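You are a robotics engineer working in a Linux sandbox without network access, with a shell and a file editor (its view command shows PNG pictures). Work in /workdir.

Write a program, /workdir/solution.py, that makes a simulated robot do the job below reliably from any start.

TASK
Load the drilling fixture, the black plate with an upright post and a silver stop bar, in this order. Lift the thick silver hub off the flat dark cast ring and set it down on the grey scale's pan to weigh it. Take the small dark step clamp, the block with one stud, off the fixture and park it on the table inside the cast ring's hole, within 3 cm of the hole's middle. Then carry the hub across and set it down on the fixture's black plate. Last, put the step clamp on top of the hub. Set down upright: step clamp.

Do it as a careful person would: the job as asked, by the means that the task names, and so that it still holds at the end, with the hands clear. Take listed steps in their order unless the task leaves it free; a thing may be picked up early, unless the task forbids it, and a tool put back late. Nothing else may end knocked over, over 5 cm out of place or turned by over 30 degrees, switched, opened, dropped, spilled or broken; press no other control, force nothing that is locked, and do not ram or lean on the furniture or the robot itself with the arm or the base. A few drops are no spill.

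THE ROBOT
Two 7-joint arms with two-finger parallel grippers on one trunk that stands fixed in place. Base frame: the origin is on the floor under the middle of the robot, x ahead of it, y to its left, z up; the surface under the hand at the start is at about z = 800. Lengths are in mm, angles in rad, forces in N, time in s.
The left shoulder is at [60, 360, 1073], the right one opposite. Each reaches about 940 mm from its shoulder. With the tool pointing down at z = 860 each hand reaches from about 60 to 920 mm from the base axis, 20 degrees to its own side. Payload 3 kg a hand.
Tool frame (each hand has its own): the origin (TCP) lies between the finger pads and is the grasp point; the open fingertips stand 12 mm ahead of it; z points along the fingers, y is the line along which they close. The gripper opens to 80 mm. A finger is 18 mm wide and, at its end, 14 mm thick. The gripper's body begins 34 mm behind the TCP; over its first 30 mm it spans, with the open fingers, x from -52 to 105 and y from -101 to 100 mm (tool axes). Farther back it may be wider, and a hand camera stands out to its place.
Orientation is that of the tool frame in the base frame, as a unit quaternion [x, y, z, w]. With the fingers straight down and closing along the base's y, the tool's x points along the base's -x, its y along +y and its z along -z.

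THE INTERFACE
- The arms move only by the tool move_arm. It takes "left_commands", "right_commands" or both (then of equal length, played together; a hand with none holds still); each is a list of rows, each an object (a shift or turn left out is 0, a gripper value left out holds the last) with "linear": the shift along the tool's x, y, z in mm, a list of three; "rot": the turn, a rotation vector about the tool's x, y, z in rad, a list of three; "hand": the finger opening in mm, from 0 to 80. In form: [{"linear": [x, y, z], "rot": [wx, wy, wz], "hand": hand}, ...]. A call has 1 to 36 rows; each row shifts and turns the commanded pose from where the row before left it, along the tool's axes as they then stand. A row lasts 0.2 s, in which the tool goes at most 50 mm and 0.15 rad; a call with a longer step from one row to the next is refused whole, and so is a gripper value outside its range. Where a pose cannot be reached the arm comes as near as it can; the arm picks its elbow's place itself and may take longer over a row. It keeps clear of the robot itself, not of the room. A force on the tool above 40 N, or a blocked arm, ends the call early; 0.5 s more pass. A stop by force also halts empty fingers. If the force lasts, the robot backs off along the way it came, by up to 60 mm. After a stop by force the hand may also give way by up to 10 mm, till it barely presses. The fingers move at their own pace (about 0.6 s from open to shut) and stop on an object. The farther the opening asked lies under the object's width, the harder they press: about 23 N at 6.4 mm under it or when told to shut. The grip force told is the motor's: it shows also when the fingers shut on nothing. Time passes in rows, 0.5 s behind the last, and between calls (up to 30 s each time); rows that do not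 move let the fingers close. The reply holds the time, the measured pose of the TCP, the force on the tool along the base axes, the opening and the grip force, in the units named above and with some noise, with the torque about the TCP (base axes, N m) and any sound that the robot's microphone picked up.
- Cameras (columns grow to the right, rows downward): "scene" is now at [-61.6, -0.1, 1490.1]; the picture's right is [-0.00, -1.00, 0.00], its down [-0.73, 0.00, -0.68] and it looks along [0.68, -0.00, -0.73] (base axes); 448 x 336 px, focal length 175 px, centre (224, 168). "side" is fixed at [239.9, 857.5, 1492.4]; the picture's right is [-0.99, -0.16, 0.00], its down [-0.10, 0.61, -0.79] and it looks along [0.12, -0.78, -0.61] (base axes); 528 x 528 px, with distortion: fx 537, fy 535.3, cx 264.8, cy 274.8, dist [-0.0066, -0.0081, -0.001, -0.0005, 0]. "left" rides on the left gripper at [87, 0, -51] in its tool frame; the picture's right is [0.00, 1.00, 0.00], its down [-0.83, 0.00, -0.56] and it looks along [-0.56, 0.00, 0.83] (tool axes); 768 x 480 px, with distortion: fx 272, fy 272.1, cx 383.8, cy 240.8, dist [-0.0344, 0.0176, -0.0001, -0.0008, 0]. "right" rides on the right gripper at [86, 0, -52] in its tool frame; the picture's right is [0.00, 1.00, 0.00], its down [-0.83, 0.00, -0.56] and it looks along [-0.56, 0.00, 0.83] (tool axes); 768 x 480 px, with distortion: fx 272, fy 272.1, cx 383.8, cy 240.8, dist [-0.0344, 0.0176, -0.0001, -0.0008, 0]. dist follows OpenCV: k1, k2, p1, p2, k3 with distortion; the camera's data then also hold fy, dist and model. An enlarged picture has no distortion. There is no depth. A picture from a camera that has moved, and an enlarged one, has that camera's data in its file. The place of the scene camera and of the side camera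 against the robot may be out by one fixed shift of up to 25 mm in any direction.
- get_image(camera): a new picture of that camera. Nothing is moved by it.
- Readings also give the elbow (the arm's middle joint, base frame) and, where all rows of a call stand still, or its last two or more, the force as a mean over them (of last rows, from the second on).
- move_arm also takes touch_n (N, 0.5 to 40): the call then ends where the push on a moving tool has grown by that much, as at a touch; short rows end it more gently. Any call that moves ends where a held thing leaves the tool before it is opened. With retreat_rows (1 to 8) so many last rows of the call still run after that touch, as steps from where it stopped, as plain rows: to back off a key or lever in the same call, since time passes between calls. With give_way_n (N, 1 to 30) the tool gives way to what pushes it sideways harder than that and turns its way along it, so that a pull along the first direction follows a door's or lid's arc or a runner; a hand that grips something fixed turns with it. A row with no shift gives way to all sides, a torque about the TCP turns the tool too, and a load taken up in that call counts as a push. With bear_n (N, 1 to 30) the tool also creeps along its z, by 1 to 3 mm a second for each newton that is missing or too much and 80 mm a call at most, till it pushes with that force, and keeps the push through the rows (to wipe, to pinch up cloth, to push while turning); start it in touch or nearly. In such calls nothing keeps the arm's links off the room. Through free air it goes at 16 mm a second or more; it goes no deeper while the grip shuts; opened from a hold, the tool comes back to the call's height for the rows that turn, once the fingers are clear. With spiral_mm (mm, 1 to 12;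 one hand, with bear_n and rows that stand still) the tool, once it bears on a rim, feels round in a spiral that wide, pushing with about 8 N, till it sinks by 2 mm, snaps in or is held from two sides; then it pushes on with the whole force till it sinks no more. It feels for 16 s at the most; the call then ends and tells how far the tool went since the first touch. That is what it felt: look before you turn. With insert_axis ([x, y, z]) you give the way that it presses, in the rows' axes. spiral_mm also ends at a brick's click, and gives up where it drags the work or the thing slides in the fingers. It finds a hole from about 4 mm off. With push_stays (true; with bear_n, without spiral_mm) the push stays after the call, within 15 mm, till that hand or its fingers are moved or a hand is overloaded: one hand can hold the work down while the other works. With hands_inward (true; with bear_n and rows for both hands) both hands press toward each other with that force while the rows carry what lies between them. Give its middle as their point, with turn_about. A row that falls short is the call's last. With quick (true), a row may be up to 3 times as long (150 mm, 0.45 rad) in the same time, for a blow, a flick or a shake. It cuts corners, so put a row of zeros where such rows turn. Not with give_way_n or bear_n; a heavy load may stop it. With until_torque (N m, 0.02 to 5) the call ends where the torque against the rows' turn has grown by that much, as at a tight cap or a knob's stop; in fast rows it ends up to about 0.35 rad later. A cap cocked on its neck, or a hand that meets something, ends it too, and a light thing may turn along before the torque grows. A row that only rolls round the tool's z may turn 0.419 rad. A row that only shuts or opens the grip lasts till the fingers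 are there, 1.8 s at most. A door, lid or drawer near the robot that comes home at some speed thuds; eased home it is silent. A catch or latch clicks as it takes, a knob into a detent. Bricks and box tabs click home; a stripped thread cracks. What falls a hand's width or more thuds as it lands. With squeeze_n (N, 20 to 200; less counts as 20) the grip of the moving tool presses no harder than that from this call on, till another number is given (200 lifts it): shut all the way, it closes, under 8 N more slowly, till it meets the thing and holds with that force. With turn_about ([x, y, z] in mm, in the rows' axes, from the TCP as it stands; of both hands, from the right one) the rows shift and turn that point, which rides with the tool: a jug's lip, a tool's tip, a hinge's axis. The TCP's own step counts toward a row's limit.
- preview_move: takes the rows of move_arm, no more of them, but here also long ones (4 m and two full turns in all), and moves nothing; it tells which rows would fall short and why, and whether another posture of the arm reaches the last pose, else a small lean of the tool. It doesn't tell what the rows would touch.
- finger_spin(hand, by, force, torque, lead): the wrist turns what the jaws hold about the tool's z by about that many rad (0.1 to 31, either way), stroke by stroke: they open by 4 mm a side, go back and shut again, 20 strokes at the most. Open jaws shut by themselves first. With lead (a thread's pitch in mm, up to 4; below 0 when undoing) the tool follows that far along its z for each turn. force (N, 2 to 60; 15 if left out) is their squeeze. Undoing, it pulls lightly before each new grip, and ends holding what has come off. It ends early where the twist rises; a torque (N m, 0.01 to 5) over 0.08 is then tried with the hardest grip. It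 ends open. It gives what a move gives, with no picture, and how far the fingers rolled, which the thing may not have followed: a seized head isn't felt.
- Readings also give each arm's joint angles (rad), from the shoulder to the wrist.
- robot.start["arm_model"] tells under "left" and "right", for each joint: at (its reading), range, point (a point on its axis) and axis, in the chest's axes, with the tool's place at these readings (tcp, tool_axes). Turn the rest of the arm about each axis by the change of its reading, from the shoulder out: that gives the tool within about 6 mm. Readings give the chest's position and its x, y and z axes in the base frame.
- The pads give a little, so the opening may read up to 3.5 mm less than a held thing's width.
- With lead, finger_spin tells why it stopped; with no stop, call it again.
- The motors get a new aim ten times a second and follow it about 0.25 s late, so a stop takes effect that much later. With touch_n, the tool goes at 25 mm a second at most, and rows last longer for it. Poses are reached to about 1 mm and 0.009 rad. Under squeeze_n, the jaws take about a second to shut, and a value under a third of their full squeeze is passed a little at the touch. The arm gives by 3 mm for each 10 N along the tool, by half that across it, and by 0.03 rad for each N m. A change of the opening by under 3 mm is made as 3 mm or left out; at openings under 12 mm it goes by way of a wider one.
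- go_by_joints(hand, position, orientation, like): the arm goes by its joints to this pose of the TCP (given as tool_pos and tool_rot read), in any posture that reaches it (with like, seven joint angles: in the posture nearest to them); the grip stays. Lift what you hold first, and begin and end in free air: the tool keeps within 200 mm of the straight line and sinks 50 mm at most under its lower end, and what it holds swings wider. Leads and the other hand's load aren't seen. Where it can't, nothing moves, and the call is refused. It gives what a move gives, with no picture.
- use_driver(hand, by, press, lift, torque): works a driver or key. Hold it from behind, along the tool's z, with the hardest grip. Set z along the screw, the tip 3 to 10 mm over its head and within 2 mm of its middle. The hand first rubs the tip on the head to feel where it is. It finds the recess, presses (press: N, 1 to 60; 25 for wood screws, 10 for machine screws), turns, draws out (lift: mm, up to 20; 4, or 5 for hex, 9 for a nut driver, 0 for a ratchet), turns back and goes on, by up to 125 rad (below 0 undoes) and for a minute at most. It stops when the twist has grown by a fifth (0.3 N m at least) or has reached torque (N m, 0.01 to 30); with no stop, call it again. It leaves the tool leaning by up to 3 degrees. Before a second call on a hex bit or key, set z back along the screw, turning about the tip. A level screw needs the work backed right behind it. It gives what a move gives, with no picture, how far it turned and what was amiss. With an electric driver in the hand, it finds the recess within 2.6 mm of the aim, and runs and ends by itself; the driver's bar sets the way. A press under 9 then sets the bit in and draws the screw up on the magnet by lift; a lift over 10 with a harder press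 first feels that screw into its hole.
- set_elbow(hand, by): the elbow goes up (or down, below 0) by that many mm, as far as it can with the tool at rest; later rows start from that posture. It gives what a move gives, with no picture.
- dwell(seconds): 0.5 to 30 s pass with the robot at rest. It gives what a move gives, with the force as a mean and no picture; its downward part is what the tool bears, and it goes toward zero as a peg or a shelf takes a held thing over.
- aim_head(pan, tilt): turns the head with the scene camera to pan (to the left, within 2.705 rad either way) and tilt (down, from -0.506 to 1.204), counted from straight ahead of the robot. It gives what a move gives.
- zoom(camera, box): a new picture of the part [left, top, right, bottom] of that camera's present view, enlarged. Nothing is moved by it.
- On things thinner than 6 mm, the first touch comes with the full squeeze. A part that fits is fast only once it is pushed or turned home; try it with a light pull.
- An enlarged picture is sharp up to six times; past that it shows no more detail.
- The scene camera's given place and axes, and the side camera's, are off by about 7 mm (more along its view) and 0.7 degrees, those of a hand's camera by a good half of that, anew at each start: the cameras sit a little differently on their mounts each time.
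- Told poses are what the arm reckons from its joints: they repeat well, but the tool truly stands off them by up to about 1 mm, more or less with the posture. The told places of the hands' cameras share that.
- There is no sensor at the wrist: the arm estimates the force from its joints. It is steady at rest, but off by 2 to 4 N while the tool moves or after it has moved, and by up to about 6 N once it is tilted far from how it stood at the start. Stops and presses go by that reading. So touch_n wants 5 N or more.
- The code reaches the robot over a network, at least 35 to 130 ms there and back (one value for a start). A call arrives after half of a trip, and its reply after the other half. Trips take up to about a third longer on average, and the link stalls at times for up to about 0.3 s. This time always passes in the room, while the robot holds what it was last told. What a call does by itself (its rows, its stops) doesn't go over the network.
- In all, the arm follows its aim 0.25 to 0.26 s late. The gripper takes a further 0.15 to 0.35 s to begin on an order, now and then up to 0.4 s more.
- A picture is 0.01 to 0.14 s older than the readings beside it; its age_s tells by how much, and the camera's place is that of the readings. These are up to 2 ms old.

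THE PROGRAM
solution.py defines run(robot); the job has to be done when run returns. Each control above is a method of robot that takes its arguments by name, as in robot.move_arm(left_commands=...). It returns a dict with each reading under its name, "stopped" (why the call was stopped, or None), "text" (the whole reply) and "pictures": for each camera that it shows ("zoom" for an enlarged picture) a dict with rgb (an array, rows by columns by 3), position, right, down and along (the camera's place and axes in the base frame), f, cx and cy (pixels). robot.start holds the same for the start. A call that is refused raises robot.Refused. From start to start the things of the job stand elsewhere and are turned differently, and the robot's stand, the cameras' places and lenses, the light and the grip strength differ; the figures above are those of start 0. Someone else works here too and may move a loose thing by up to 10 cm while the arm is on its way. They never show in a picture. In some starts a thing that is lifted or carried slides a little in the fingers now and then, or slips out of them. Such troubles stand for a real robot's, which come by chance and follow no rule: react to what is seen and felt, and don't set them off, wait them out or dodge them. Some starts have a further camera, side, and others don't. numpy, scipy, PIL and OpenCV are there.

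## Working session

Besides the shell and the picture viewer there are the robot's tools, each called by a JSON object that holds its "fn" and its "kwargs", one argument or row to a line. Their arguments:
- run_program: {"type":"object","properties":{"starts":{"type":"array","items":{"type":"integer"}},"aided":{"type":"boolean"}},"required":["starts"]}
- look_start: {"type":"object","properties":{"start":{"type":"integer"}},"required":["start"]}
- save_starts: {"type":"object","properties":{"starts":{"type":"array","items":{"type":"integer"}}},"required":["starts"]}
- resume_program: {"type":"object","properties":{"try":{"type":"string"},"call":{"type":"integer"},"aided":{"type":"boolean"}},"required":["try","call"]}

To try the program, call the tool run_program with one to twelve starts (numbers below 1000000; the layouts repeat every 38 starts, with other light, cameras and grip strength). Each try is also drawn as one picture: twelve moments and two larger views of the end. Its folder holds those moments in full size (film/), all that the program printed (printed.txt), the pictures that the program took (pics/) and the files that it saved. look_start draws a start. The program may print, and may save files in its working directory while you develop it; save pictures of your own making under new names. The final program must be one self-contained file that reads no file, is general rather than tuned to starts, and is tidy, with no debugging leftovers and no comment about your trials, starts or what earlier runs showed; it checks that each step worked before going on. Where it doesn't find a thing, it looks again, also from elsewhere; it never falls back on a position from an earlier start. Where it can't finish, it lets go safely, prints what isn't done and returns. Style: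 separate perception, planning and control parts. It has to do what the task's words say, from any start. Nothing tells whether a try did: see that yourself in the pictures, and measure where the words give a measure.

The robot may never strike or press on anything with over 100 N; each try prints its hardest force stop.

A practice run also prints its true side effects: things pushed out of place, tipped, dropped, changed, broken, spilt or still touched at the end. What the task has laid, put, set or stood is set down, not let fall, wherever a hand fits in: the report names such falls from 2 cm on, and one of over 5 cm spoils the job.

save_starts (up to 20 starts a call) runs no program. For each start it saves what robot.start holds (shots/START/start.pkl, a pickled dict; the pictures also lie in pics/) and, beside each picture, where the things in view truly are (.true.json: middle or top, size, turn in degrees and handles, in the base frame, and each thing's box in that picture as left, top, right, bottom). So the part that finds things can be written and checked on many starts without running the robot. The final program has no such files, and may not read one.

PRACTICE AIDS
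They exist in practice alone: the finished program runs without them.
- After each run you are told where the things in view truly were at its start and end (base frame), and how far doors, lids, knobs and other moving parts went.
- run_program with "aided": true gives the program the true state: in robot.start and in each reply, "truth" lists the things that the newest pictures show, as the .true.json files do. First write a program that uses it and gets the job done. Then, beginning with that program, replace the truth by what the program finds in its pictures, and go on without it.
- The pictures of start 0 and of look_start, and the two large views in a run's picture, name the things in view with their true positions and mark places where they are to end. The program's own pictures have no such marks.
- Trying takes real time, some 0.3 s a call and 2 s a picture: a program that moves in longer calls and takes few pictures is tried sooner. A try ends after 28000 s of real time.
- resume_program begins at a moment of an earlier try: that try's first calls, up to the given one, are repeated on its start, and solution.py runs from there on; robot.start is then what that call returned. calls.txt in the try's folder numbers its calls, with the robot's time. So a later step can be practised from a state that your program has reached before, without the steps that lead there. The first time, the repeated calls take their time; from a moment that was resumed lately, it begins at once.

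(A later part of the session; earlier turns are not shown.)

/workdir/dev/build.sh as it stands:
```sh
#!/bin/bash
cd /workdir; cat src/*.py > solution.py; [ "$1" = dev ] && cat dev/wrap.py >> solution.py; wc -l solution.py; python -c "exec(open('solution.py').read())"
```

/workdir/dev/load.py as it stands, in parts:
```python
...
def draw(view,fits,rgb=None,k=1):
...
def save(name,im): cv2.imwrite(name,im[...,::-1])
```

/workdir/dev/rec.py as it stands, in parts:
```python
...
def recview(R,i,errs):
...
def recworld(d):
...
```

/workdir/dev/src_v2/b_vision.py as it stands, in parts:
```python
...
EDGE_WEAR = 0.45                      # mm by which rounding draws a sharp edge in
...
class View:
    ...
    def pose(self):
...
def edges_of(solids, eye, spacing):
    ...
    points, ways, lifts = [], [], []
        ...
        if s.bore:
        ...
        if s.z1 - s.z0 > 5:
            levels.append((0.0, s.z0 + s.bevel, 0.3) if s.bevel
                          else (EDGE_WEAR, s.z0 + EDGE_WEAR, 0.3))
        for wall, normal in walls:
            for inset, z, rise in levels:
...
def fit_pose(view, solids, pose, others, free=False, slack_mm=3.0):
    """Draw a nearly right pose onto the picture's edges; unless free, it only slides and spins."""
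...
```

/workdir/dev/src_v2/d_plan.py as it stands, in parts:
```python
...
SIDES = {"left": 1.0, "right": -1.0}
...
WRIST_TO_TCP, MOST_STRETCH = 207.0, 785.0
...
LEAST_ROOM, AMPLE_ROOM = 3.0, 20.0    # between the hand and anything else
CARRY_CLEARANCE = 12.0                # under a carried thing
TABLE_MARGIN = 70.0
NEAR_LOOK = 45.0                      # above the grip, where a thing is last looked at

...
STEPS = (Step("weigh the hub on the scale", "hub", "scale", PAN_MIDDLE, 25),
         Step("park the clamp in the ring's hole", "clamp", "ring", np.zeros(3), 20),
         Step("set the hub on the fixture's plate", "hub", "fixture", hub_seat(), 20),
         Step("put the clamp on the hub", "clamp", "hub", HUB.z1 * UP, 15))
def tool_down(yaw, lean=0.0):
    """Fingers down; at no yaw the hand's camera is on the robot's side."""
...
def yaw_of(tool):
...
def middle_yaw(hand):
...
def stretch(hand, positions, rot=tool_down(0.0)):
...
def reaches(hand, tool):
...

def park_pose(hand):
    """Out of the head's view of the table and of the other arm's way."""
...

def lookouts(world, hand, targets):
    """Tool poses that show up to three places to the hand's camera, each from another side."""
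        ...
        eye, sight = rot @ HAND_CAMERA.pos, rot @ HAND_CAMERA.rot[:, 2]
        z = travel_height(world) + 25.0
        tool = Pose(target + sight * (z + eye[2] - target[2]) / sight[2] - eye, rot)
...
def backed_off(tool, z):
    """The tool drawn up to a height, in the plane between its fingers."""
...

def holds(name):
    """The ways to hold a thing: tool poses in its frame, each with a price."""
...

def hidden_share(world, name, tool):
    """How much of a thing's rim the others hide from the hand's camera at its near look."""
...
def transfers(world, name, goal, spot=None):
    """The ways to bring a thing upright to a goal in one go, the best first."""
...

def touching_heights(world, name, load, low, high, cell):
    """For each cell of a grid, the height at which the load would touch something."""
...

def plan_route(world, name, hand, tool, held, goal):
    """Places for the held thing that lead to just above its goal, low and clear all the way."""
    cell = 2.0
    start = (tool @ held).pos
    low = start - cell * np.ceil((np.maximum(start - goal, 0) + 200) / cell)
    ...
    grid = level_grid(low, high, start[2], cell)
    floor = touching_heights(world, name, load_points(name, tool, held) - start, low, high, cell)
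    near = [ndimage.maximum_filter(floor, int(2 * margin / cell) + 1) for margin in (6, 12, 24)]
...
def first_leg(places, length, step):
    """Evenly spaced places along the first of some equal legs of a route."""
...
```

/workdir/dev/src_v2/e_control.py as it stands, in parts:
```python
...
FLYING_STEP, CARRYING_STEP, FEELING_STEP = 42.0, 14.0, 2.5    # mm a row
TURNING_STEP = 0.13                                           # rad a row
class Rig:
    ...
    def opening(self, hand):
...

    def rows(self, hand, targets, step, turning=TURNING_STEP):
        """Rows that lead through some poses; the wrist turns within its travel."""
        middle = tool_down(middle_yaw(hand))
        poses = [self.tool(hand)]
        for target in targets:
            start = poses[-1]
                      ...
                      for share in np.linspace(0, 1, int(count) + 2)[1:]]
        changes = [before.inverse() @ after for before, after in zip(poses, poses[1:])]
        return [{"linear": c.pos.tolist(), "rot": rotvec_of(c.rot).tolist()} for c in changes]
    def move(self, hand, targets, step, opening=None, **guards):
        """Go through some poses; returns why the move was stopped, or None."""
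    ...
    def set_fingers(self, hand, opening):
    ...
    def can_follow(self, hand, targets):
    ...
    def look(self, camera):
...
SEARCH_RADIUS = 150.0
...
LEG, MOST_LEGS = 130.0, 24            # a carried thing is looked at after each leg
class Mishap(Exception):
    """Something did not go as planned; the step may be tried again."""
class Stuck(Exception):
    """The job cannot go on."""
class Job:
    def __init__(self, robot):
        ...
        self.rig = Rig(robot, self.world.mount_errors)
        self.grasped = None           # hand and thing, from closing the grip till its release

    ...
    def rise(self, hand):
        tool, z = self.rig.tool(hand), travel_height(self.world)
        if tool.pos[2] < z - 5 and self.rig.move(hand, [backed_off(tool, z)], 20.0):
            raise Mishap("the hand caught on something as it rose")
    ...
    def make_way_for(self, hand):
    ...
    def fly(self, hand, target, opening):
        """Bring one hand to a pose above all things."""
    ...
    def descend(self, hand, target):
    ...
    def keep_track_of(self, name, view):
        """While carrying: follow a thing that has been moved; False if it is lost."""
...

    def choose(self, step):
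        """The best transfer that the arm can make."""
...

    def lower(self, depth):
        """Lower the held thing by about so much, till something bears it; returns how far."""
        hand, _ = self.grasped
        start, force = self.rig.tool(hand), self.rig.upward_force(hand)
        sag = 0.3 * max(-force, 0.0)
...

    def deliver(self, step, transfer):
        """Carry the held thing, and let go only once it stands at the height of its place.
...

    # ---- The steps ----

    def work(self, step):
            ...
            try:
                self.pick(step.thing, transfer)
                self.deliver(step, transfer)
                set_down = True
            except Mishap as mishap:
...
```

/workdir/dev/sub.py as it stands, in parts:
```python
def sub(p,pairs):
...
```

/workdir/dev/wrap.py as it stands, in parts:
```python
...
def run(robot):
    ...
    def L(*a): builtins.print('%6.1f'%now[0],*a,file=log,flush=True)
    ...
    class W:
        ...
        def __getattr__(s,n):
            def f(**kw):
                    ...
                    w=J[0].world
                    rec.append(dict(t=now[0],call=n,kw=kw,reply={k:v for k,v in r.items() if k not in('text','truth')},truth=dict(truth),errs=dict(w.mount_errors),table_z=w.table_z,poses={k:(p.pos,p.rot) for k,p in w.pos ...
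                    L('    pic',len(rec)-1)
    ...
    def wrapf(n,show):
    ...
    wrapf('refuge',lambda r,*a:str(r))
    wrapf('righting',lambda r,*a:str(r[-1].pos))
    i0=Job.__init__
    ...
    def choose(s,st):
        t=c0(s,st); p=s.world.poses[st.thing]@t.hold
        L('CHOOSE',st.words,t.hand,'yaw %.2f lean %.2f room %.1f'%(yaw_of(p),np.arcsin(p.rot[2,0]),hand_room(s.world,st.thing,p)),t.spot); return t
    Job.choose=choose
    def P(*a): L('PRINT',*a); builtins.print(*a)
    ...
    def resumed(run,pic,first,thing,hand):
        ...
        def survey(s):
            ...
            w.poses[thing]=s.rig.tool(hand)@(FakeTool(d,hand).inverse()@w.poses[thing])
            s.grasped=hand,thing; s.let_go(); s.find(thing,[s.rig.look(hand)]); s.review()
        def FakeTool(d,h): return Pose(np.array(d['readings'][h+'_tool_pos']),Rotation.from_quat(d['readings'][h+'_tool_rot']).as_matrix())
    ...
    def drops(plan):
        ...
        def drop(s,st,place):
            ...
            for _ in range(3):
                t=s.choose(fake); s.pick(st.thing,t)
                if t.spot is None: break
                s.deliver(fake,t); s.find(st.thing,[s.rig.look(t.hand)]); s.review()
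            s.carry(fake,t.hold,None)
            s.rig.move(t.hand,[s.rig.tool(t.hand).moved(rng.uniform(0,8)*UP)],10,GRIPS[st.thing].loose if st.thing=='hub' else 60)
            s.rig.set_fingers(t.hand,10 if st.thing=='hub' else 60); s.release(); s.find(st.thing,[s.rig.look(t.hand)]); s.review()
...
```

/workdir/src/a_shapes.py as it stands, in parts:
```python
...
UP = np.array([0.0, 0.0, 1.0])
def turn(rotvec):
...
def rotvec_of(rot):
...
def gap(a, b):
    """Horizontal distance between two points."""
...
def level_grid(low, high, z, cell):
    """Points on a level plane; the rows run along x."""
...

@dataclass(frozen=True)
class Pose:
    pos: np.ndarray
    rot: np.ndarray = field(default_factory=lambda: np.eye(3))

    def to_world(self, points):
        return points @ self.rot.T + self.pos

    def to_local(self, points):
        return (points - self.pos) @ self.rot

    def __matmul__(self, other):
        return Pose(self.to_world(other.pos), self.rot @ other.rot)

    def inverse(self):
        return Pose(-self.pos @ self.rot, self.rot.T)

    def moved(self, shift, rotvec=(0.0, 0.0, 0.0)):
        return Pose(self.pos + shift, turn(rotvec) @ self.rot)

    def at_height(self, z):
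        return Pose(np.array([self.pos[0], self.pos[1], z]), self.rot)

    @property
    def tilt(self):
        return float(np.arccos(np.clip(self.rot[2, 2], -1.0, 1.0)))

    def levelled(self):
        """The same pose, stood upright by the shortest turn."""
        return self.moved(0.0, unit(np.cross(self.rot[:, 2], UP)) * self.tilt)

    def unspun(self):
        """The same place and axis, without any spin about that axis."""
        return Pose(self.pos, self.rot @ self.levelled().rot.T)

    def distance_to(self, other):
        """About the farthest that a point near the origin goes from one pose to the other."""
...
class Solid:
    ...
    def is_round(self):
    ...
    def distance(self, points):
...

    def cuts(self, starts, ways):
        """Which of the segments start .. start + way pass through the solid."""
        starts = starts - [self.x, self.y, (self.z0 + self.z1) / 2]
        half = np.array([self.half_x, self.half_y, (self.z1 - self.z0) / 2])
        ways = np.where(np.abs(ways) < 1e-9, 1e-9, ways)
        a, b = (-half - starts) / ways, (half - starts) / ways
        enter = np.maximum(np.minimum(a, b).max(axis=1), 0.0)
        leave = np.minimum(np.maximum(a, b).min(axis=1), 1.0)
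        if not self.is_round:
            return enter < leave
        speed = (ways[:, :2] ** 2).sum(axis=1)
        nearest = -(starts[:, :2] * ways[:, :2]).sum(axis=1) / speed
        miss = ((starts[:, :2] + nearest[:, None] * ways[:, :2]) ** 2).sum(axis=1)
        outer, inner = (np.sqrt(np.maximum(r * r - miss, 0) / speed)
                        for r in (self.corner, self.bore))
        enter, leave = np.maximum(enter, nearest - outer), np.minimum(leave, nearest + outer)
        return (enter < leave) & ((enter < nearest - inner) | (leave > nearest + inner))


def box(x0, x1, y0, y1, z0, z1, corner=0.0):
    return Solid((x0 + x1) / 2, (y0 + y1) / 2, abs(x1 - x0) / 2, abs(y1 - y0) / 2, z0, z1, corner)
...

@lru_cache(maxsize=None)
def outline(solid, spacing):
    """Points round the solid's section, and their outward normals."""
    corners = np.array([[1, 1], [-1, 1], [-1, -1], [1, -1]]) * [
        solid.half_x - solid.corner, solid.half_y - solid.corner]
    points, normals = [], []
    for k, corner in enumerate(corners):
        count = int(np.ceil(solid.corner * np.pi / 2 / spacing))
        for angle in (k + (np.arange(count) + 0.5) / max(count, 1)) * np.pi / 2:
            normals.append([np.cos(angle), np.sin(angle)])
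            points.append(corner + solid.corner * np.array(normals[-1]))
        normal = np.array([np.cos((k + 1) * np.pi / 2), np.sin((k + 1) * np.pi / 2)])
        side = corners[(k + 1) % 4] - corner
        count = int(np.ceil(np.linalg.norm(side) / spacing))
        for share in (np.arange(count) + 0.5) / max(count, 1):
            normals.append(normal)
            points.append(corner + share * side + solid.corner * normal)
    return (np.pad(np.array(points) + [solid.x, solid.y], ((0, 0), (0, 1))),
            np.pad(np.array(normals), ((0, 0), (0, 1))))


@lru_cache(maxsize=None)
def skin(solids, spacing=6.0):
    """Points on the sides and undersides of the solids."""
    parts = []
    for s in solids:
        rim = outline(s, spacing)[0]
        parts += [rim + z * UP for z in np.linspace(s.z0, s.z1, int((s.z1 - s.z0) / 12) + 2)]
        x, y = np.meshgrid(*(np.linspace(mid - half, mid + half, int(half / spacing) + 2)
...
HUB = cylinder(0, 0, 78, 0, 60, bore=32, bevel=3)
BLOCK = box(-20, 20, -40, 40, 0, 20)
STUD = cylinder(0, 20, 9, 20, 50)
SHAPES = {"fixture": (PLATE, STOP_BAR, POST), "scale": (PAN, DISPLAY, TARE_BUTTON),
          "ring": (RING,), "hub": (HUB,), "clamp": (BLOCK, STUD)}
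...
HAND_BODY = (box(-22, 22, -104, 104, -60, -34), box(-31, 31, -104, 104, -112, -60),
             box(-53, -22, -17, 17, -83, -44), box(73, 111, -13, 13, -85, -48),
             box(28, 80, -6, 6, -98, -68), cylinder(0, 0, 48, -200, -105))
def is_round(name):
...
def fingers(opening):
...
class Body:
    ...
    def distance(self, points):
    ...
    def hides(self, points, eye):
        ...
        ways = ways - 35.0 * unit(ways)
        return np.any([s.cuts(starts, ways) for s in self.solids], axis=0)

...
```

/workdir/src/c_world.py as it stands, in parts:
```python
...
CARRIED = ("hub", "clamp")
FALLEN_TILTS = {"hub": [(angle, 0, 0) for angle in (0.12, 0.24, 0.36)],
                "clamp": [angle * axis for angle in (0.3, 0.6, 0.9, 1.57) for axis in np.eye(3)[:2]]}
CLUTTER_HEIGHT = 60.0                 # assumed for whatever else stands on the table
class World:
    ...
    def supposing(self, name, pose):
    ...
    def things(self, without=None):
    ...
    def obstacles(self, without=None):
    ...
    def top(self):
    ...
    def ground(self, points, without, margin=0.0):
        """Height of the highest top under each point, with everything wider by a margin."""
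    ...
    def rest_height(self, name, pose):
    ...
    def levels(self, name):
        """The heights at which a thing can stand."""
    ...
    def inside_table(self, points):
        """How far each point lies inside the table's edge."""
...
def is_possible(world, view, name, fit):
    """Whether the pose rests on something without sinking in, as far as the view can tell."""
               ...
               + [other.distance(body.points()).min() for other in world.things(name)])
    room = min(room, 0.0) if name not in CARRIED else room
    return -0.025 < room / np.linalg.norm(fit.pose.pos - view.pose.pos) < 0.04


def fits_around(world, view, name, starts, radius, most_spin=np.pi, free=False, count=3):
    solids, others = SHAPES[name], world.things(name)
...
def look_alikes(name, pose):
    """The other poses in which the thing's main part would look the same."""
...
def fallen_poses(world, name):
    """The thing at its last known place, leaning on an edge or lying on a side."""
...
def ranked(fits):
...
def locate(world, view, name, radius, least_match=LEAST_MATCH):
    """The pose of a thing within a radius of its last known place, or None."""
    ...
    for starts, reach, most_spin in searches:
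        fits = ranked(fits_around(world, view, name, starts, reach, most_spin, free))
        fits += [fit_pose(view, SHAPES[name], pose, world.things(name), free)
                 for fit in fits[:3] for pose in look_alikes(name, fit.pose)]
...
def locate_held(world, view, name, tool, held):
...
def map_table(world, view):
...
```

```bash
cd /workdir; cat > dev/t8.py <<'E'
exec(open('/workdir/dev/rec.py').read())
ims=[]
for run,i in ((40,58),(41,56),(41,57)):
    R=pickle.load(open('runs/015_start%d/rec.pkl'%run,'rb')); w=recworld(R[i]); v=recview(R,i,w.mount_errors); c=R[i]['truth']['clamp'][0]+25*UP
    print(run,i,'last',w.poses['clamp'].pos,'true',c)
    fits=ranked(fits_around(w,v,'clamp',fallen_poses(w,'clamp'),150,np.pi,True))
    alt=[fit_pose(v,SHAPES['clamp'],p,w.things('clamp'),True) for f in fits[:2] for p in look_alikes('clamp',f.pose)]
    for f in fits[:4]+alt: print('  ',f.pose.to_world(25*UP)-c,round(np.degrees(f.pose.tilt)),'m%.2f s%.2f e%.0f'%(f.match,f.shown,f.evidence),is_possible(w,v,'clamp',f),round(Body(SHAPES['clamp'],f.pose).bottom,1))
    ims.append(draw(v,fits[:4]))
    if run==40: ims.append(draw(v,alt[:2]))
save('m1.png',np.vstack([np.hstack(ims[:2]),np.hstack(ims[2:])]))
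E
python dev/t8.py
```

```text
40 58 last [ 597.6 -108.5  896.8] true [ 646. -123.  820.]
   [-21.6 -17.6  -3.3] 90 m0.75 s0.83 e99 True 796.5
   [ 3.2 -0.5 -3.4] 90 m0.80 s1.00 e95 True 796.2
   [ 26.2  -8.1 -18.6] 67 m0.66 s1.00 e93 False 771.0
   [186.8 -20.7  -8.6] 81 m0.69 s0.74 e64 False 766.3
   [ 3.1 -0.5 -3.4] 90 m0.80 s1.00 e96 True 796.2
   [ 3.1 -0.6 -3.5] 90 m0.67 s1.00 e70 True 796.1
   [-21.6 -17.6  -3.3] 90 m0.78 s0.82 e108 True 796.6
   [-21.6 -17.6  -3.3] 90 m0.75 s0.83 e99 True 796.5
   [-21.6 -17.6  -3.3] 90 m0.78 s0.82 e108 True 796.5
   [ 3.1 -0.6 -3.5] 90 m0.67 s1.00 e70 True 796.1
41 56 last [483.8 -34.3 896.7] true [510. -98. 825.]
   [-32.6  85.2  25.5] 59 m0.73 s0.57 e71 False 803.0
   [-57.8 105.    4.8] 9 m0.93 s0.39 e68 False 801.5
   [-47.   84.9  31.7] 30 m0.69 s0.80 e68 False 814.9
   [-7.8 17.2 21.4] 39 m0.54 s1.00 e66 True 801.3
   [-0.8 84.8 15.2] 120 m0.77 s0.69 e62 False 802.5
   [-0.6 84.8 15.6] 119 m0.76 s0.68 e61 False 807.7
   [-32.3  84.9  22.1] 28 m0.63 s0.67 e47 False 805.9
   [-62.5 104.8 -30.7] 172 m0.94 s0.26 e33 False 768.4
   [-62.5 104.8 -30.7] 172 m0.94 s0.26 e33 False 768.2
   [-53.1 104.6  -7.3] 5 m0.54 s0.37 e24 False 790.8
41 57 last [483.8 -34.3 896.7] true [510. -98. 825.]
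   [-40.2  84.4  66.6] 15 m0.52 s0.94 e48 False 856.8
   [-8.1 84.6 65.6] 12 m0.51 s0.91 e40 False 858.0
   [ 6.5 92.  23.7] 84 m0.75 s0.40 e39 False 812.9
   [58.1 21.8 13. ] 37 m0.52 s0.54 e34 False 803.1
   [-33.3  84.7  45.6] 175 m0.62 s1.00 e51 False 843.1
   [-33.3  84.7  45.6] 175 m0.62 s1.00 e51 False 846.7
   [-36.   84.5  89.6] 12 m0.51 s1.00 e51 True 881.5
   [-2.7 84.8 37.4] 169 m0.62 s0.89 e45 False 832.2
   [-2.7 84.8 37.4] 169 m0.62 s0.89 e45 False 840.1
   [-5.1 84.5 63.8] 3 m0.52 s0.90 e42 False 861.6
```

View /workdir/m1.png

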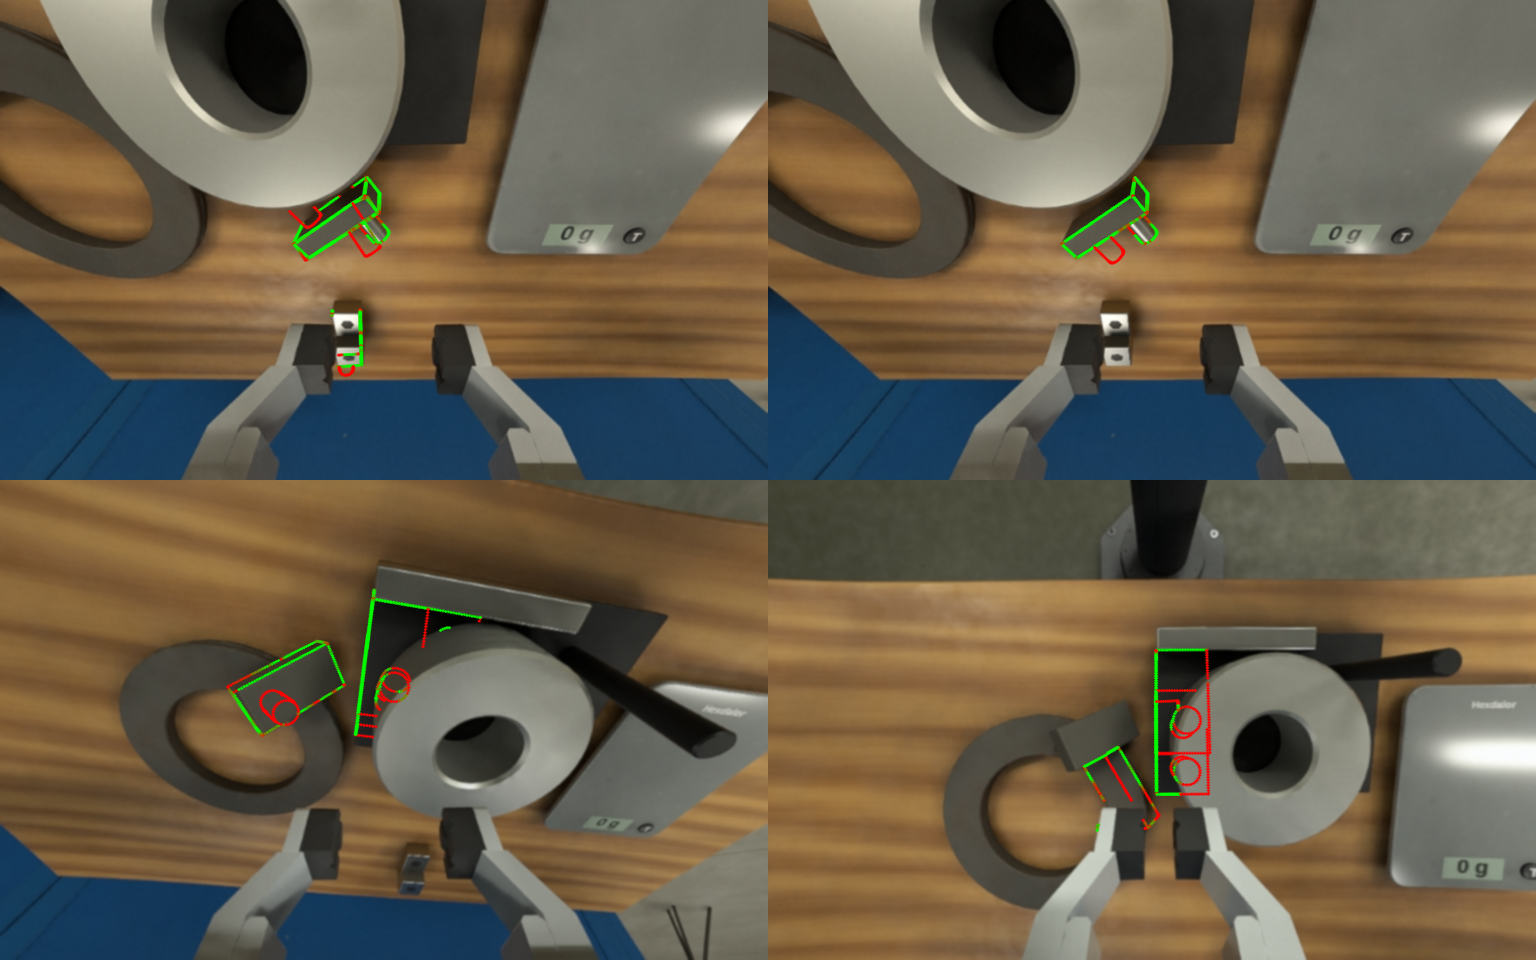

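```bash
cd /workdir; python - <<'E'
exec(open('dev/sub.py').read())
sub('src/b_vision.py',[('''            levels.append((0.0, s.z0 + s.bevel, 0.3) if s.bevel
                          else (EDGE_WEAR, s.z0 + EDGE_WEAR, 0.3))
''','''            rise = 0.3 if eye[2] > s.z0 or s.z0 > 0 else -1.0
            levels.append((0.0, s.z0 + s.bevel, rise) if s.bevel
                          else (EDGE_WEAR, s.z0 + EDGE_WEAR, rise))
''')])
sub('src/c_world.py',[('''        fits = ranked(fits_around(world, view, name, starts, reach, most_spin, free))
''','''        fits = ranked(fit for fit in fits_around(world, view, name, starts, reach, most_spin, free)
                      if is_possible(world, view, name, fit))
'''),
('most_spin=np.pi, free=False, count=3)','most_spin=np.pi, free=False, count=4)'),
('''    room = min(room, 0.0) if name not in CARRIED else room
    return -0.025 < room / np.linalg.norm(fit.pose.pos - view.pose.pos) < 0.04''','''    share = room / np.linalg.norm(fit.pose.pos - view.pose.pos)
    return share > -0.025 and (share < 0.04 or name not in CARRIED)'''),
('''                "clamp": [angle * axis for angle in (0.3, 0.6, 0.9, 1.57) for axis in np.eye(3)[:2]]}''','''                "clamp": [angle * axis for angle in (0.3, 0.6, 1.57, 2.3, 2.7, -2.3, -2.7)
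                          for axis in np.eye(3)[:2]]}'''),
])
E
python dev/t10.py 015_start41 > /tmp/a.txt 2>&1 & python dev/t10.py 015_start4{0,2,3} >/tmp/b.txt 2>&1; wait; cat /tmp/a.txt /tmp/b.txt
cat > dev/t8.py <<'E'
exec(open('/workdir/dev/rec.py').read())
import cProfile,pstats
R=pickle.load(open('runs/015_start42/rec.pkl','rb')); i=85; w=recworld(R[i]); v=recview(R,i,w.mount_errors)
cProfile.run("locate(w,v,'clamp',150)",'/tmp/p'); pstats.Stats('/tmp/p').sort_stats('cumtime').print_stats(14)
E
python dev/t8.py | tail -20 | cut -c1-130
```

```text
015_start41 56 (array([-0.6, -0.3, -0.9]), 135, 134, 0.79, 1.0) 9s
015_start41 57 None 25s
015_start41 58 None 26s
015_start41 59 (array([-126.9,  108. ,    9.9]), 160, 134, 0.74, 0.99) 30s
015_start40 58 (array([ 2.7, -0.6, -3. ]), 90, 90, 0.82, 0.98) 28s
015_start42 85 (array([ 1.5, -0. , -1.2]), 89, 90, 0.88, 0.77) 26s
015_start43 58 (array([ 0.7, -1.3, -1.1]), 90, 90, 0.81, 0.97) 30s
   Ordered by: cumulative time
   List reduced from 265 to 14 due to restriction <14>

   ncalls  tottime  percall  cumtime  percall filename:lineno(function)
        1    0.000    0.000   29.680   29.680 {built-in method builtins.exec}
        1    0.000    0.000   29.680   29.680 <string>:1(<module>)
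        1    0.001    0.001   29.680   29.680 <string>:603(locate)
        3    0.025    0.008   27.530    9.177 <string>:558(fits_around)
       20    1.502    0.075   19.526    0.976 <string>:438(search_poses)
      100    0.171    0.002   10.065    0.101 <string>:415(fit_pose)
    13502    0.348    0.000    9.935    0.001 <string>:227(hides)
     1120    0.023    0.000    9.136    0.008 <string>:292(is_hidden)
     1100    0.440    0.000    8.435    0.008 <string>:385(match_edges)
    44924    3.630    0.000    8.427    0.000 <string>:120(cuts)
   195514    7.530    0.000    7.530    0.000 {method 'reduce' of 'numpy.ufunc' objects}
     1202    1.028    0.001    7.081    0.006 {built-in method builtins.sum}
   121092    0.488    0.000    6.053    0.000 <string>:470(<genexpr>)
   239780    5.565    0.000    5.565    0.000 {method 'take' of 'numpy.ndarray' objects}
```

```bash
cd /workdir; python - <<'E'
exec(open('dev/sub.py').read())
sub('src/a_shapes.py',[
(('    def cuts(self','def box('),'''    def cuts(self, starts, ways):
        """Which of the segments start .. start + way, given as columns, pass through the solid."""
        starts = starts - np.vstack([self.x, self.y, (self.z0 + self.z1) / 2])
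        half = np.vstack([self.half_x, self.half_y, (self.z1 - self.z0) / 2])
        a, b = (-half - starts) / ways, (half - starts) / ways
        enter = np.maximum(np.minimum(a, b).max(axis=0), 0.0)
        leave = np.minimum(np.maximum(a, b).min(axis=0), 1.0)
        if not self.is_round:
            return enter < leave
        speed = (ways[:2] ** 2).sum(axis=0)
        nearest = -(starts[:2] * ways[:2]).sum(axis=0) / speed
        miss = ((starts[:2] + nearest * ways[:2]) ** 2).sum(axis=0)
        outer, inner = (np.sqrt(np.maximum(r * r - miss, 0) / speed)
                        for r in (self.corner, self.bore))
        enter, leave = np.maximum(enter, nearest - outer), np.minimum(leave, nearest + outer)
        return (enter < leave) & ((enter < nearest - inner) | (leave > nearest + inner))


'''),
('''        return np.any([s.cuts(starts, ways) for s in self.solids], axis=0)''','''        starts, ways = starts.T.copy(), np.where(np.abs(ways) < 1e-9, 1e-9, ways).T.copy()
        return np.any([s.cuts(starts, ways) for s in self.solids], axis=0)'''),
])
sub('src/d_plan.py',[
(('@dataclass(frozen=True)\nclass Grip','@dataclass(frozen=True)\nclass Step'),'''@dataclass(frozen=True)
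class Grip:
    """Finger openings: to come and go, to hold, and as read while the thing is held."""
    loose: float
    tight: float
    least: float
    most: float
    slide: float            # how far the thing may slide before it needs a new grip
    swing: float            # how far it may swing before the hand turns it back


IN_BORE = Grip(loose=10, tight=80, least=28, most=40, slide=7, swing=0.055)
BY_STUD = Grip(loose=36, tight=0, least=13, most=22, slide=11, swing=0.11)
BY_BLOCK = Grip(loose=56, tight=0, least=35, most=44, slide=8, swing=0.11)


@dataclass(frozen=True)
class Hold:
    grip: Grip
    tool: Pose              # in the thing's frame
    price: float


@dataclass(frozen=True)
class Transfer:
    """One pick and set-down."""
    thing: str
    hand: str
    hold: Hold
    target: Pose            # of the thing
    to_goal: bool           # or only to a spot on the way


'''),
(('def park_pose','def lookouts'),'''def between(hand, start, end, step, turning):
    """Poses in small steps from one to another; the wrist turns within its travel."""
    middle = tool_down(middle_yaw(hand))
    first, last = (rotvec_of(middle.T @ pose.rot) for pose in (start, end))
    count = max(np.linalg.norm(end.pos - start.pos) / step, np.linalg.norm(last - first) / turning)
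    return [Pose(start.pos + share * (end.pos - start.pos),
                 middle @ turn(first + share * (last - first)))
            for share in np.linspace(0, 1, int(count) + 2)[1:]]


def park_pose(hand):
    """Out of the head's view of the table and of the other arm's way."""
    return Pose(np.array([380.0, SIDES[hand] * 500.0, 1180.0]), tool_down(0.0))


def travel_height(world, rot):
    """The height from which a hand so turned passes over all things."""
    return world.top() + 23.0 - Body(HAND_BODY + fingers(0), Pose(np.zeros(3), rot)).bottom


'''),
('z = travel_height(world) + 25.0','z = travel_height(world, rot) + 25.0'),
(('def holds(','def hidden_share'),'''@lru_cache(maxsize=None)
def holds(name):
    """The ways to hold a thing; the clamp's block serves where its stud does not."""
    spins = np.arange(24) * np.pi / 12
    if name == "hub":
        return [Hold(IN_BORE, Pose((HUB.z1 - 4.0) * UP, tool_down(spin)), 0.0) for spin in spins]
    found = []
    for spin, lean in product(spins, np.linspace(-1.57, 1.57, 19)):
        z = BLOCK.z1 + 12 * np.cos(lean) + 9 * abs(np.sin(lean)) + 3.5
        found.append(Hold(BY_STUD, Pose(np.array([STUD.x, STUD.y, z]), tool_down(spin, lean)),
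                          15 * abs(lean) + 4 * abs(np.sin(spin))))
    for spin, lean, y, z in product((-np.pi / 2, np.pi / 2), spins, (-16, 2, 20), (10, 19)):
        found.append(Hold(BY_BLOCK, Pose(np.array([0.0, y, z]), tool_down(spin, lean)),
                          30 + abs(y) / 4 + abs(z - 10) / 4))
    clamp = Body(SHAPES[name], Pose(np.zeros(3)))
    return [hold for hold in found
            if clamp.distance(Body(HAND_BODY, hold.tool).points()).min() > LEAST_ROOM]


def hand_room(world, name, grip, tool):
    """Least distance from the hand, opened for a grip, to everything but the thing it is for."""
    points = Body(HAND_BODY + fingers(grip.loose), tool).points()
    points = points[points[:, 2] < world.top() + AMPLE_ROOM]
    return min([AMPLE_ROOM, points[:, 2].min() - world.table_z]
               + [body.distance(points).min() for body in world.obstacles(name)])


'''),
(('@dataclass(frozen=True)\nclass Transfer:\n    """One pick and set-down; with','def touching_heights'),'''def transfers(world, name, target, to_goal=False):
    """The ways to bring a thing to a pose in one go, the best first."""
    rated = []
    for hold in holds(name):
        pick, place = tools = world.poses[name] @ hold.tool, target @ hold.tool
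        if any(abs(tool.rot[2, 1]) > 0.5 or tool.rot[2, 2] > -0.45 for tool in tools):
            continue
        hands = [hand for hand in SIDES if reaches(hand, pick) and reaches(hand, place)]
        room = min(hand_room(world, name, hold.grip, tool) for tool in tools) if hands else 0.0
        for hand in hands if room >= LEAST_ROOM else []:
            strain = (max(stretch(hand, tool.pos, tool.rot) for tool in tools) / 50
                      + 2 * abs(yaw_of(pick)) + 5 * (2 + pick.rot[2, 2] + place.rot[2, 2]))
            rating = hold.price + strain - room + 40 * hidden_share(world, name, pick)
            rated.append((rating, Transfer(name, hand, hold, target, to_goal)))
    return [transfer for _, transfer in sorted(rated, key=lambda pair: pair[0])]


def rest_spots(world, name, pose, radius, room):
    """Places round a pose where the thing, so turned, would rest level with room about it."""
    spots = level_grid(pose.pos - radius, pose.pos + radius, 0.0, radius / 25).reshape(-1, 3)
    spots = spots[world.inside_table(spots) > TABLE_MARGIN + SHAPES[name][0].half_y]
    shape = skin(SHAPES[name], 10.0) @ pose.rot.T
    shadows = spots[:, None] + np.unique(np.rint(shape * [1, 1, 0]), axis=0)
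    levels = world.ground(shadows, name).min(axis=1)
    spots[:, 2] = levels - shape[:, 2].min()
    return spots[(world.ground(shadows, name, room).max(axis=1) < levels + 1)
                 & (levels < world.table_z + CLUTTER_HEIGHT / 2)]


def refuge(world, name, pose, goals):
    """The place where a badly held thing is soonest put down; a goal nearby is preferred."""
    spots = np.vstack([*goals, rest_spots(world, name, pose, 150.0, 8.0)])
    ways = np.linalg.norm(spots - pose.pos, axis=1) + 2 * np.maximum(spots[:, 2] - pose.pos[2], 0)
    ways[:len(goals)] -= 25.0
    return spots[ways.argmin()]


def stopovers(world, name, rot, goal, room):
    """A few poses on the table that are in reach both from the thing's place and from the goal."""
    start = world.poses[name].pos
    spots = rest_spots(world, name, Pose((start + goal) / 2, rot), 250.0, room)
    stretches = [[np.maximum(stretch(hand, spots + 50 * UP), stretch(hand, end + 50 * UP))
                  for hand in SIDES] for end in (start, goal)]
    spots = spots[(np.min(stretches, axis=1).max(axis=0) < MOST_STRETCH - 10)
                  & (world.ground(spots, name) < world.table_z + 1)]
    ways = 2 * np.linalg.norm(spots - start, axis=1) + np.linalg.norm(spots - goal, axis=1)
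    return [Pose(spot, rot) for spot in spots[np.argsort(ways)[:40:10]]]


def plan_transfers(world, step):
    """Transfers for a step, the best first: straight there, else upright to a spot on the table,
    else, for a fallen clamp, onto a side from which it can then be stood up."""
    name, goal = step.thing, step.goal(world)
    upright = world.poses[name].levelled().rot
    yield from transfers(world, name, Pose(goal, upright), to_goal=True)
    for room in (20.0, 60.0, 8.0):
        for stopover in stopovers(world, name, upright, goal, room):
            yield from transfers(world, name, stopover)[:3]
    if name != "clamp" or world.poses[name].tilt < 0.5:
        return
    for yaw, side in product((0.0, np.pi / 2, -np.pi / 2, np.pi), LYING_SIDES):
        for stopover in stopovers(world, name, turn(yaw * UP) @ side, goal, 70.0)[::2]:
            onward = transfers(world, name, stopover)[:3]
            standing = stopover.levelled().at_height(world.table_z)
            if onward and transfers(world.supposing(name, stopover), name, standing):
                yield from onward


def load_points(transfer, tool, held):
    """Points on the hand and the thing in it."""
    hand = HAND_BODY + fingers(transfer.hold.grip.most)
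    return np.vstack([tool.to_world(skin(hand)),
                      (tool @ held).to_world(skin(SHAPES[transfer.thing], 4.0))])


def turn_needed(name, pose, target):
    if is_round(name):
        pose, target = pose.unspun(), target.unspun()
    return rotvec_of(target.rot @ pose.rot.T)


def plan_turn(world, transfer, tool, held, rotvec):
    """Tool poses that raise the held thing clear of what is under it, and then turn it."""
    poses = [tool] + between(transfer.hand, tool, tool.moved(0.0, rotvec), np.inf, 0.1)
    points = np.vstack([load_points(transfer, pose, held) for pose in poses])
    rise = (world.ground(points, transfer.thing, 4.0) - points[:, 2]).max() + CARRY_CLEARANCE / 2
    return [pose.moved(max(rise, 0.0) * UP) for pose in poses]


'''),
('''def plan_route(world, name, hand, tool, held, goal):
    """Places for the held thing that lead to just above its goal, low and clear all the way."""
    cell = 2.0
''','''def plan_route(world, transfer, tool, held, goal):
    """Places for the held thing that lead to just above its goal, low and clear all the way."""
    name, hand, cell = transfer.thing, transfer.hand, 2.0
'''),
('''    floor = touching_heights(world, name, load_points(name, tool, held) - start, low, high, cell)''','''    load = load_points(transfer, tool, held) - start
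    floor = touching_heights(world, name, load, low, high, cell)'''),
('NEAR_LOOK = ','''LYING_SIDES = [turn(sign * np.pi / 2 * axis) for axis in np.eye(3)[:2] for sign in (1, -1)]
NEAR_LOOK = '''),
])
sub('src/e_control.py',[
(('    def rows(self','        changes = ['),'''    def rows(self, hand, targets, step, turning=TURNING_STEP):
        poses = [self.tool(hand)]
        for target in targets:
            poses += between(hand, poses[-1], target, step, turning)
'''),
("        self.grasped = None           # hand and thing, from closing the grip till its release","        self.transfer = None          # from closing the grip till its release"),
("        tool, z = self.rig.tool(hand), travel_height(self.world)\n","        tool = self.rig.tool(hand)\n        z = travel_height(self.world, tool.rot)\n"),
(('    def choose(self','    def lower('),'''    def above(self, tool):
        return backed_off(tool, travel_height(self.world, tool.rot))

    def choose(self, step):
        """The best transfer that the arm can make."""
        for transfer in islice(plan_transfers(self.world, step), 60):
            pick, place = (pose @ transfer.hold.tool
                           for pose in (self.world.poses[step.thing], transfer.target))
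            self.make_way_for(transfer.hand)
            if self.rig.can_follow(transfer.hand, [self.above(pick), pick, place]):
                return transfer
        raise Stuck(f"found no way to take hold of the {step.thing} and bring it there")

    def is_holding(self):
        grip = self.transfer.hold.grip
        return grip.least < self.rig.opening(self.transfer.hand) < grip.most

    def pick(self, transfer):
        """Close in on a thing, looking from far and from near, and take hold of it."""
        world, name, hand, hold = self.world, transfer.thing, transfer.hand, transfer.hold
        self.fly(hand, self.above(world.poses[name] @ hold.tool), hold.grip.loose)
        for height, leeway in ((NEAR_LOOK, 12.0), (0.0, 5.0)):
            pose = locate(world, self.rig.look(hand), name, SEARCH_RADIUS)
            if pose is None:
                raise Mishap(f"the {name} is not in sight")
            world.poses[name], shift = pose, world.poses[name].distance_to(pose)
            aim = pose @ hold.tool
            if shift > leeway or hand_room(world, name, hold.grip, aim) < 0.5:
                raise Mishap(f"the {name} is not where it was")
            self.descend(hand, backed_off(aim, aim.pos[2] + height))
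        self.transfer = transfer
        self.rig.set_fingers(hand, hold.grip.tight)
        if not self.is_holding():
            raise Mishap(f"the fingers missed the {name}")

    def carry(self, target, step=None):
        """Bring the held thing, low all the way, to just above a target, and return that.

        With a step, the target follows the step's support. A thing that has slid far in the
        fingers, or has met something, goes to the nearest place where it can rest instead.
        """
        world, rig, transfer = self.world, self.rig, self.transfer
        name, hand, hold = transfer.thing, transfer.hand, transfer.hold
        in_trouble, turns = False, 0
        held = rig.tool(hand).inverse() @ world.poses[name]
        leg = [rig.tool(hand).moved(CARRY_CLEARANCE * UP)]
        for _ in range(MOST_LEGS):
            stopped = rig.move(hand, leg, CARRYING_STEP)
            tool = rig.tool(hand)
            world.poses[name] = tool @ held
            if not self.is_holding():
                raise Mishap(f"the {name} slipped out of the fingers")
            view = rig.look(hand)
            thing = world.poses[name] = locate_held(world, view, name, tool, held) or tool @ held
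            held = tool.inverse() @ thing
            if not in_trouble:
                astray = step and not self.keep_track_of(step.support, view)
                target = replace(target, pos=step.goal(world)) if step else target
                slid = np.linalg.norm((held @ hold.tool).pos) > hold.grip.slide
                if slid or stopped or astray:
                    spot = refuge(world, name, replace(target, pos=thing.pos),
                                  [] if astray else [target.pos])
                    target, in_trouble = replace(target, pos=spot), True
            rotvec = turn_needed(name, thing, target)
            if np.linalg.norm(rotvec) > hold.grip.swing and turns < 3:
                leg, turns = plan_turn(world, transfer, tool, held, rotvec), turns + 1
            elif gap(thing.pos, target.pos) > 2.5:
                route = plan_route(world, transfer, tool, held, target.pos)
                leg = [tool.moved(p - thing.pos) for p in first_leg(route, LEG, CARRYING_STEP)]
            else:
                return target
        raise Mishap(f"the {name} did not get to its place")

'''),
('        hand, _ = self.grasped\n','        hand = self.transfer.hand\n'),
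(('    def deliver(self','    # ---- The steps'),'''    def deliver(self, step):
        """Carry the held thing, and let go only once it rests at the height of its place.

        If something is in that place, the thing goes back to where it came from.
        """
        world, name = self.world, step.thing
        onward = self.transfer.target, step if self.transfer.to_goal else None
        for way in (onward, onward, onward, (world.poses[name],)):
            z = self.carry(*way).pos[2]
            start = world.poses[name]
            world.poses[name] = start.moved(-self.lower(start.pos[2] - z) * UP)
            if not self.is_holding():
                raise Mishap(f"the {name} slipped out of the fingers")
            if abs(world.poses[name].pos[2] - z) < 7:
                return self.release()
        raise Mishap(f"something is in the {name}'s place")

    def release(self):
        transfer, self.transfer = self.transfer, None
        self.rig.set_fingers(transfer.hand, transfer.hold.grip.loose)
        self.rise(transfer.hand)

    def let_go(self):
        """Put down whatever is held where it is, and take the hands up."""
        if self.transfer:
            name = self.transfer.thing
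            if self.is_holding():
                thing = Body(SHAPES[name], self.world.poses[name])
                self.lower(max(thing.bottom - self.world.rest_height(name, thing.pose), 0.0))
            self.release()
        for hand in SIDES:
            self.rise(hand)

'''),
('''                self.pick(step.thing, transfer)
                self.deliver(step, transfer)
''','''                self.pick(transfer)
                self.deliver(step)
'''),
])
sub('dev/wrap.py',[('grasped=J[0].grasped,','grasped=J[0].transfer and (J[0].transfer.hand,J[0].transfer.thing),'),
("wrapf('righting'","wrapf('plan_turn'"),
(("        t=c0(s,st)","    Job.choose=choose"),'''        t0=time.process_time(); t=c0(s,st); p=s.world.poses[st.thing]@t.hold.tool; e=t.target@t.hold.tool
        L('CHOOSE',st.words,t.hand,'open %d yaw %.2f>%.2f lean %.2f>%.2f room %.1f'%(t.hold.grip.loose,yaw_of(p),yaw_of(e),np.arcsin(p.rot[2,0]),np.arcsin(e.rot[2,0]),hand_room(s.world,st.thing,t.hold.grip,p)),t.to_goal,t.target.pos,'tilt %.0f'%np.degrees(t.target.tilt),'%.1fs'%(time.process_time()-t0)); return t
'''),
("s.grasped=hand,thing; s.let_go()","s.transfer=Transfer(thing,hand,holds(thing)[0],None,False); s.let_go()"),
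("s.pick(st.thing,t)\n                if t.spot is None: break\n                s.deliver(fake,t)","s.pick(t)\n                if t.to_goal: break\n                s.deliver(fake)"),
("s.carry(fake,t.hold,None)","s.carry(t.target)"),("GRIPS[st.thing].loose if","10 if"),
])
E
awk 'length>100' src/*.py; cat > dev/t8.py <<'E'
exec(open('/workdir/dev/rec.py').read())
for run,i in ((40,58),(41,56),(42,85),(43,58)):
    R=pickle.load(open('runs/015_start%d/rec.pkl'%run,'rb')); w=recworld(R[i])
    k=[k for k,d in enumerate(R[:i]) if d['call']=='zoom'][-1]; w0=recworld(R[k]); map_table(w0,recview(R,k,w.mount_errors)); w.table_corners,w.clutter=w0.table_corners,w0.clutter
    try: w.poses['clamp']=Pose(*pickle.load(open('/tmp/fallen%d.pkl'%run,'rb')))
    except FileNotFoundError:
        p=w.poses['clamp']=locate(w,recview(R,i,w.mount_errors),'clamp',150); pickle.dump((p.pos,p.rot),open('/tmp/fallen%d.pkl'%run,'wb'))
    print(run,len(holds('clamp')))
    for n in range(4):
        t0=time.time(); t=next(plan_transfers(w,STEPS[3]),None)
        if t is None: print('  none',time.time()-t0); break
        p=w.poses['clamp']@t.hold.tool; e=t.target@t.hold.tool
        print('  ',t.hand,'open %d yaw %.2f>%.2f lean %.2f>%.2f room %.1f %.1f'%(t.hold.grip.loose,yaw_of(p),yaw_of(e),np.arcsin(p.rot[2,0]),np.arcsin(e.rot[2,0]),hand_room(w,'clamp',t.hold.grip,p),hand_room(w,'clamp',t.hold.grip,e)),t.hold.tool.pos,t.to_goal,t.target.pos-w.poses['fixture'].pos,'up',t.target.rot[2],'%.1fs'%(time.time()-t0),flush=True)
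        w.poses['clamp']=t.target
        if t.to_goal: break
E
python dev/t8.py
```

```text
40 533
  none 1.7489233016967773
41 533
   right open 56 yaw 1.98>0.00 lean 0.00>0.79 room 20.0 20.0 [ 0. 20. 10.] False [ -51.1 -339.5   40. ] up [0. 1. 0.] 1.2s
   left open 36 yaw 0.00>0.26 lean -0.67>0.87 room 20.0 20.0 [ 0.  20.  38.1] True [ 24.4 -19.1  85. ] up [0. 0. 1.] 0.2s
42 533
  none 3.1445369720458984
43 533
  none 1.6065363883972168
```

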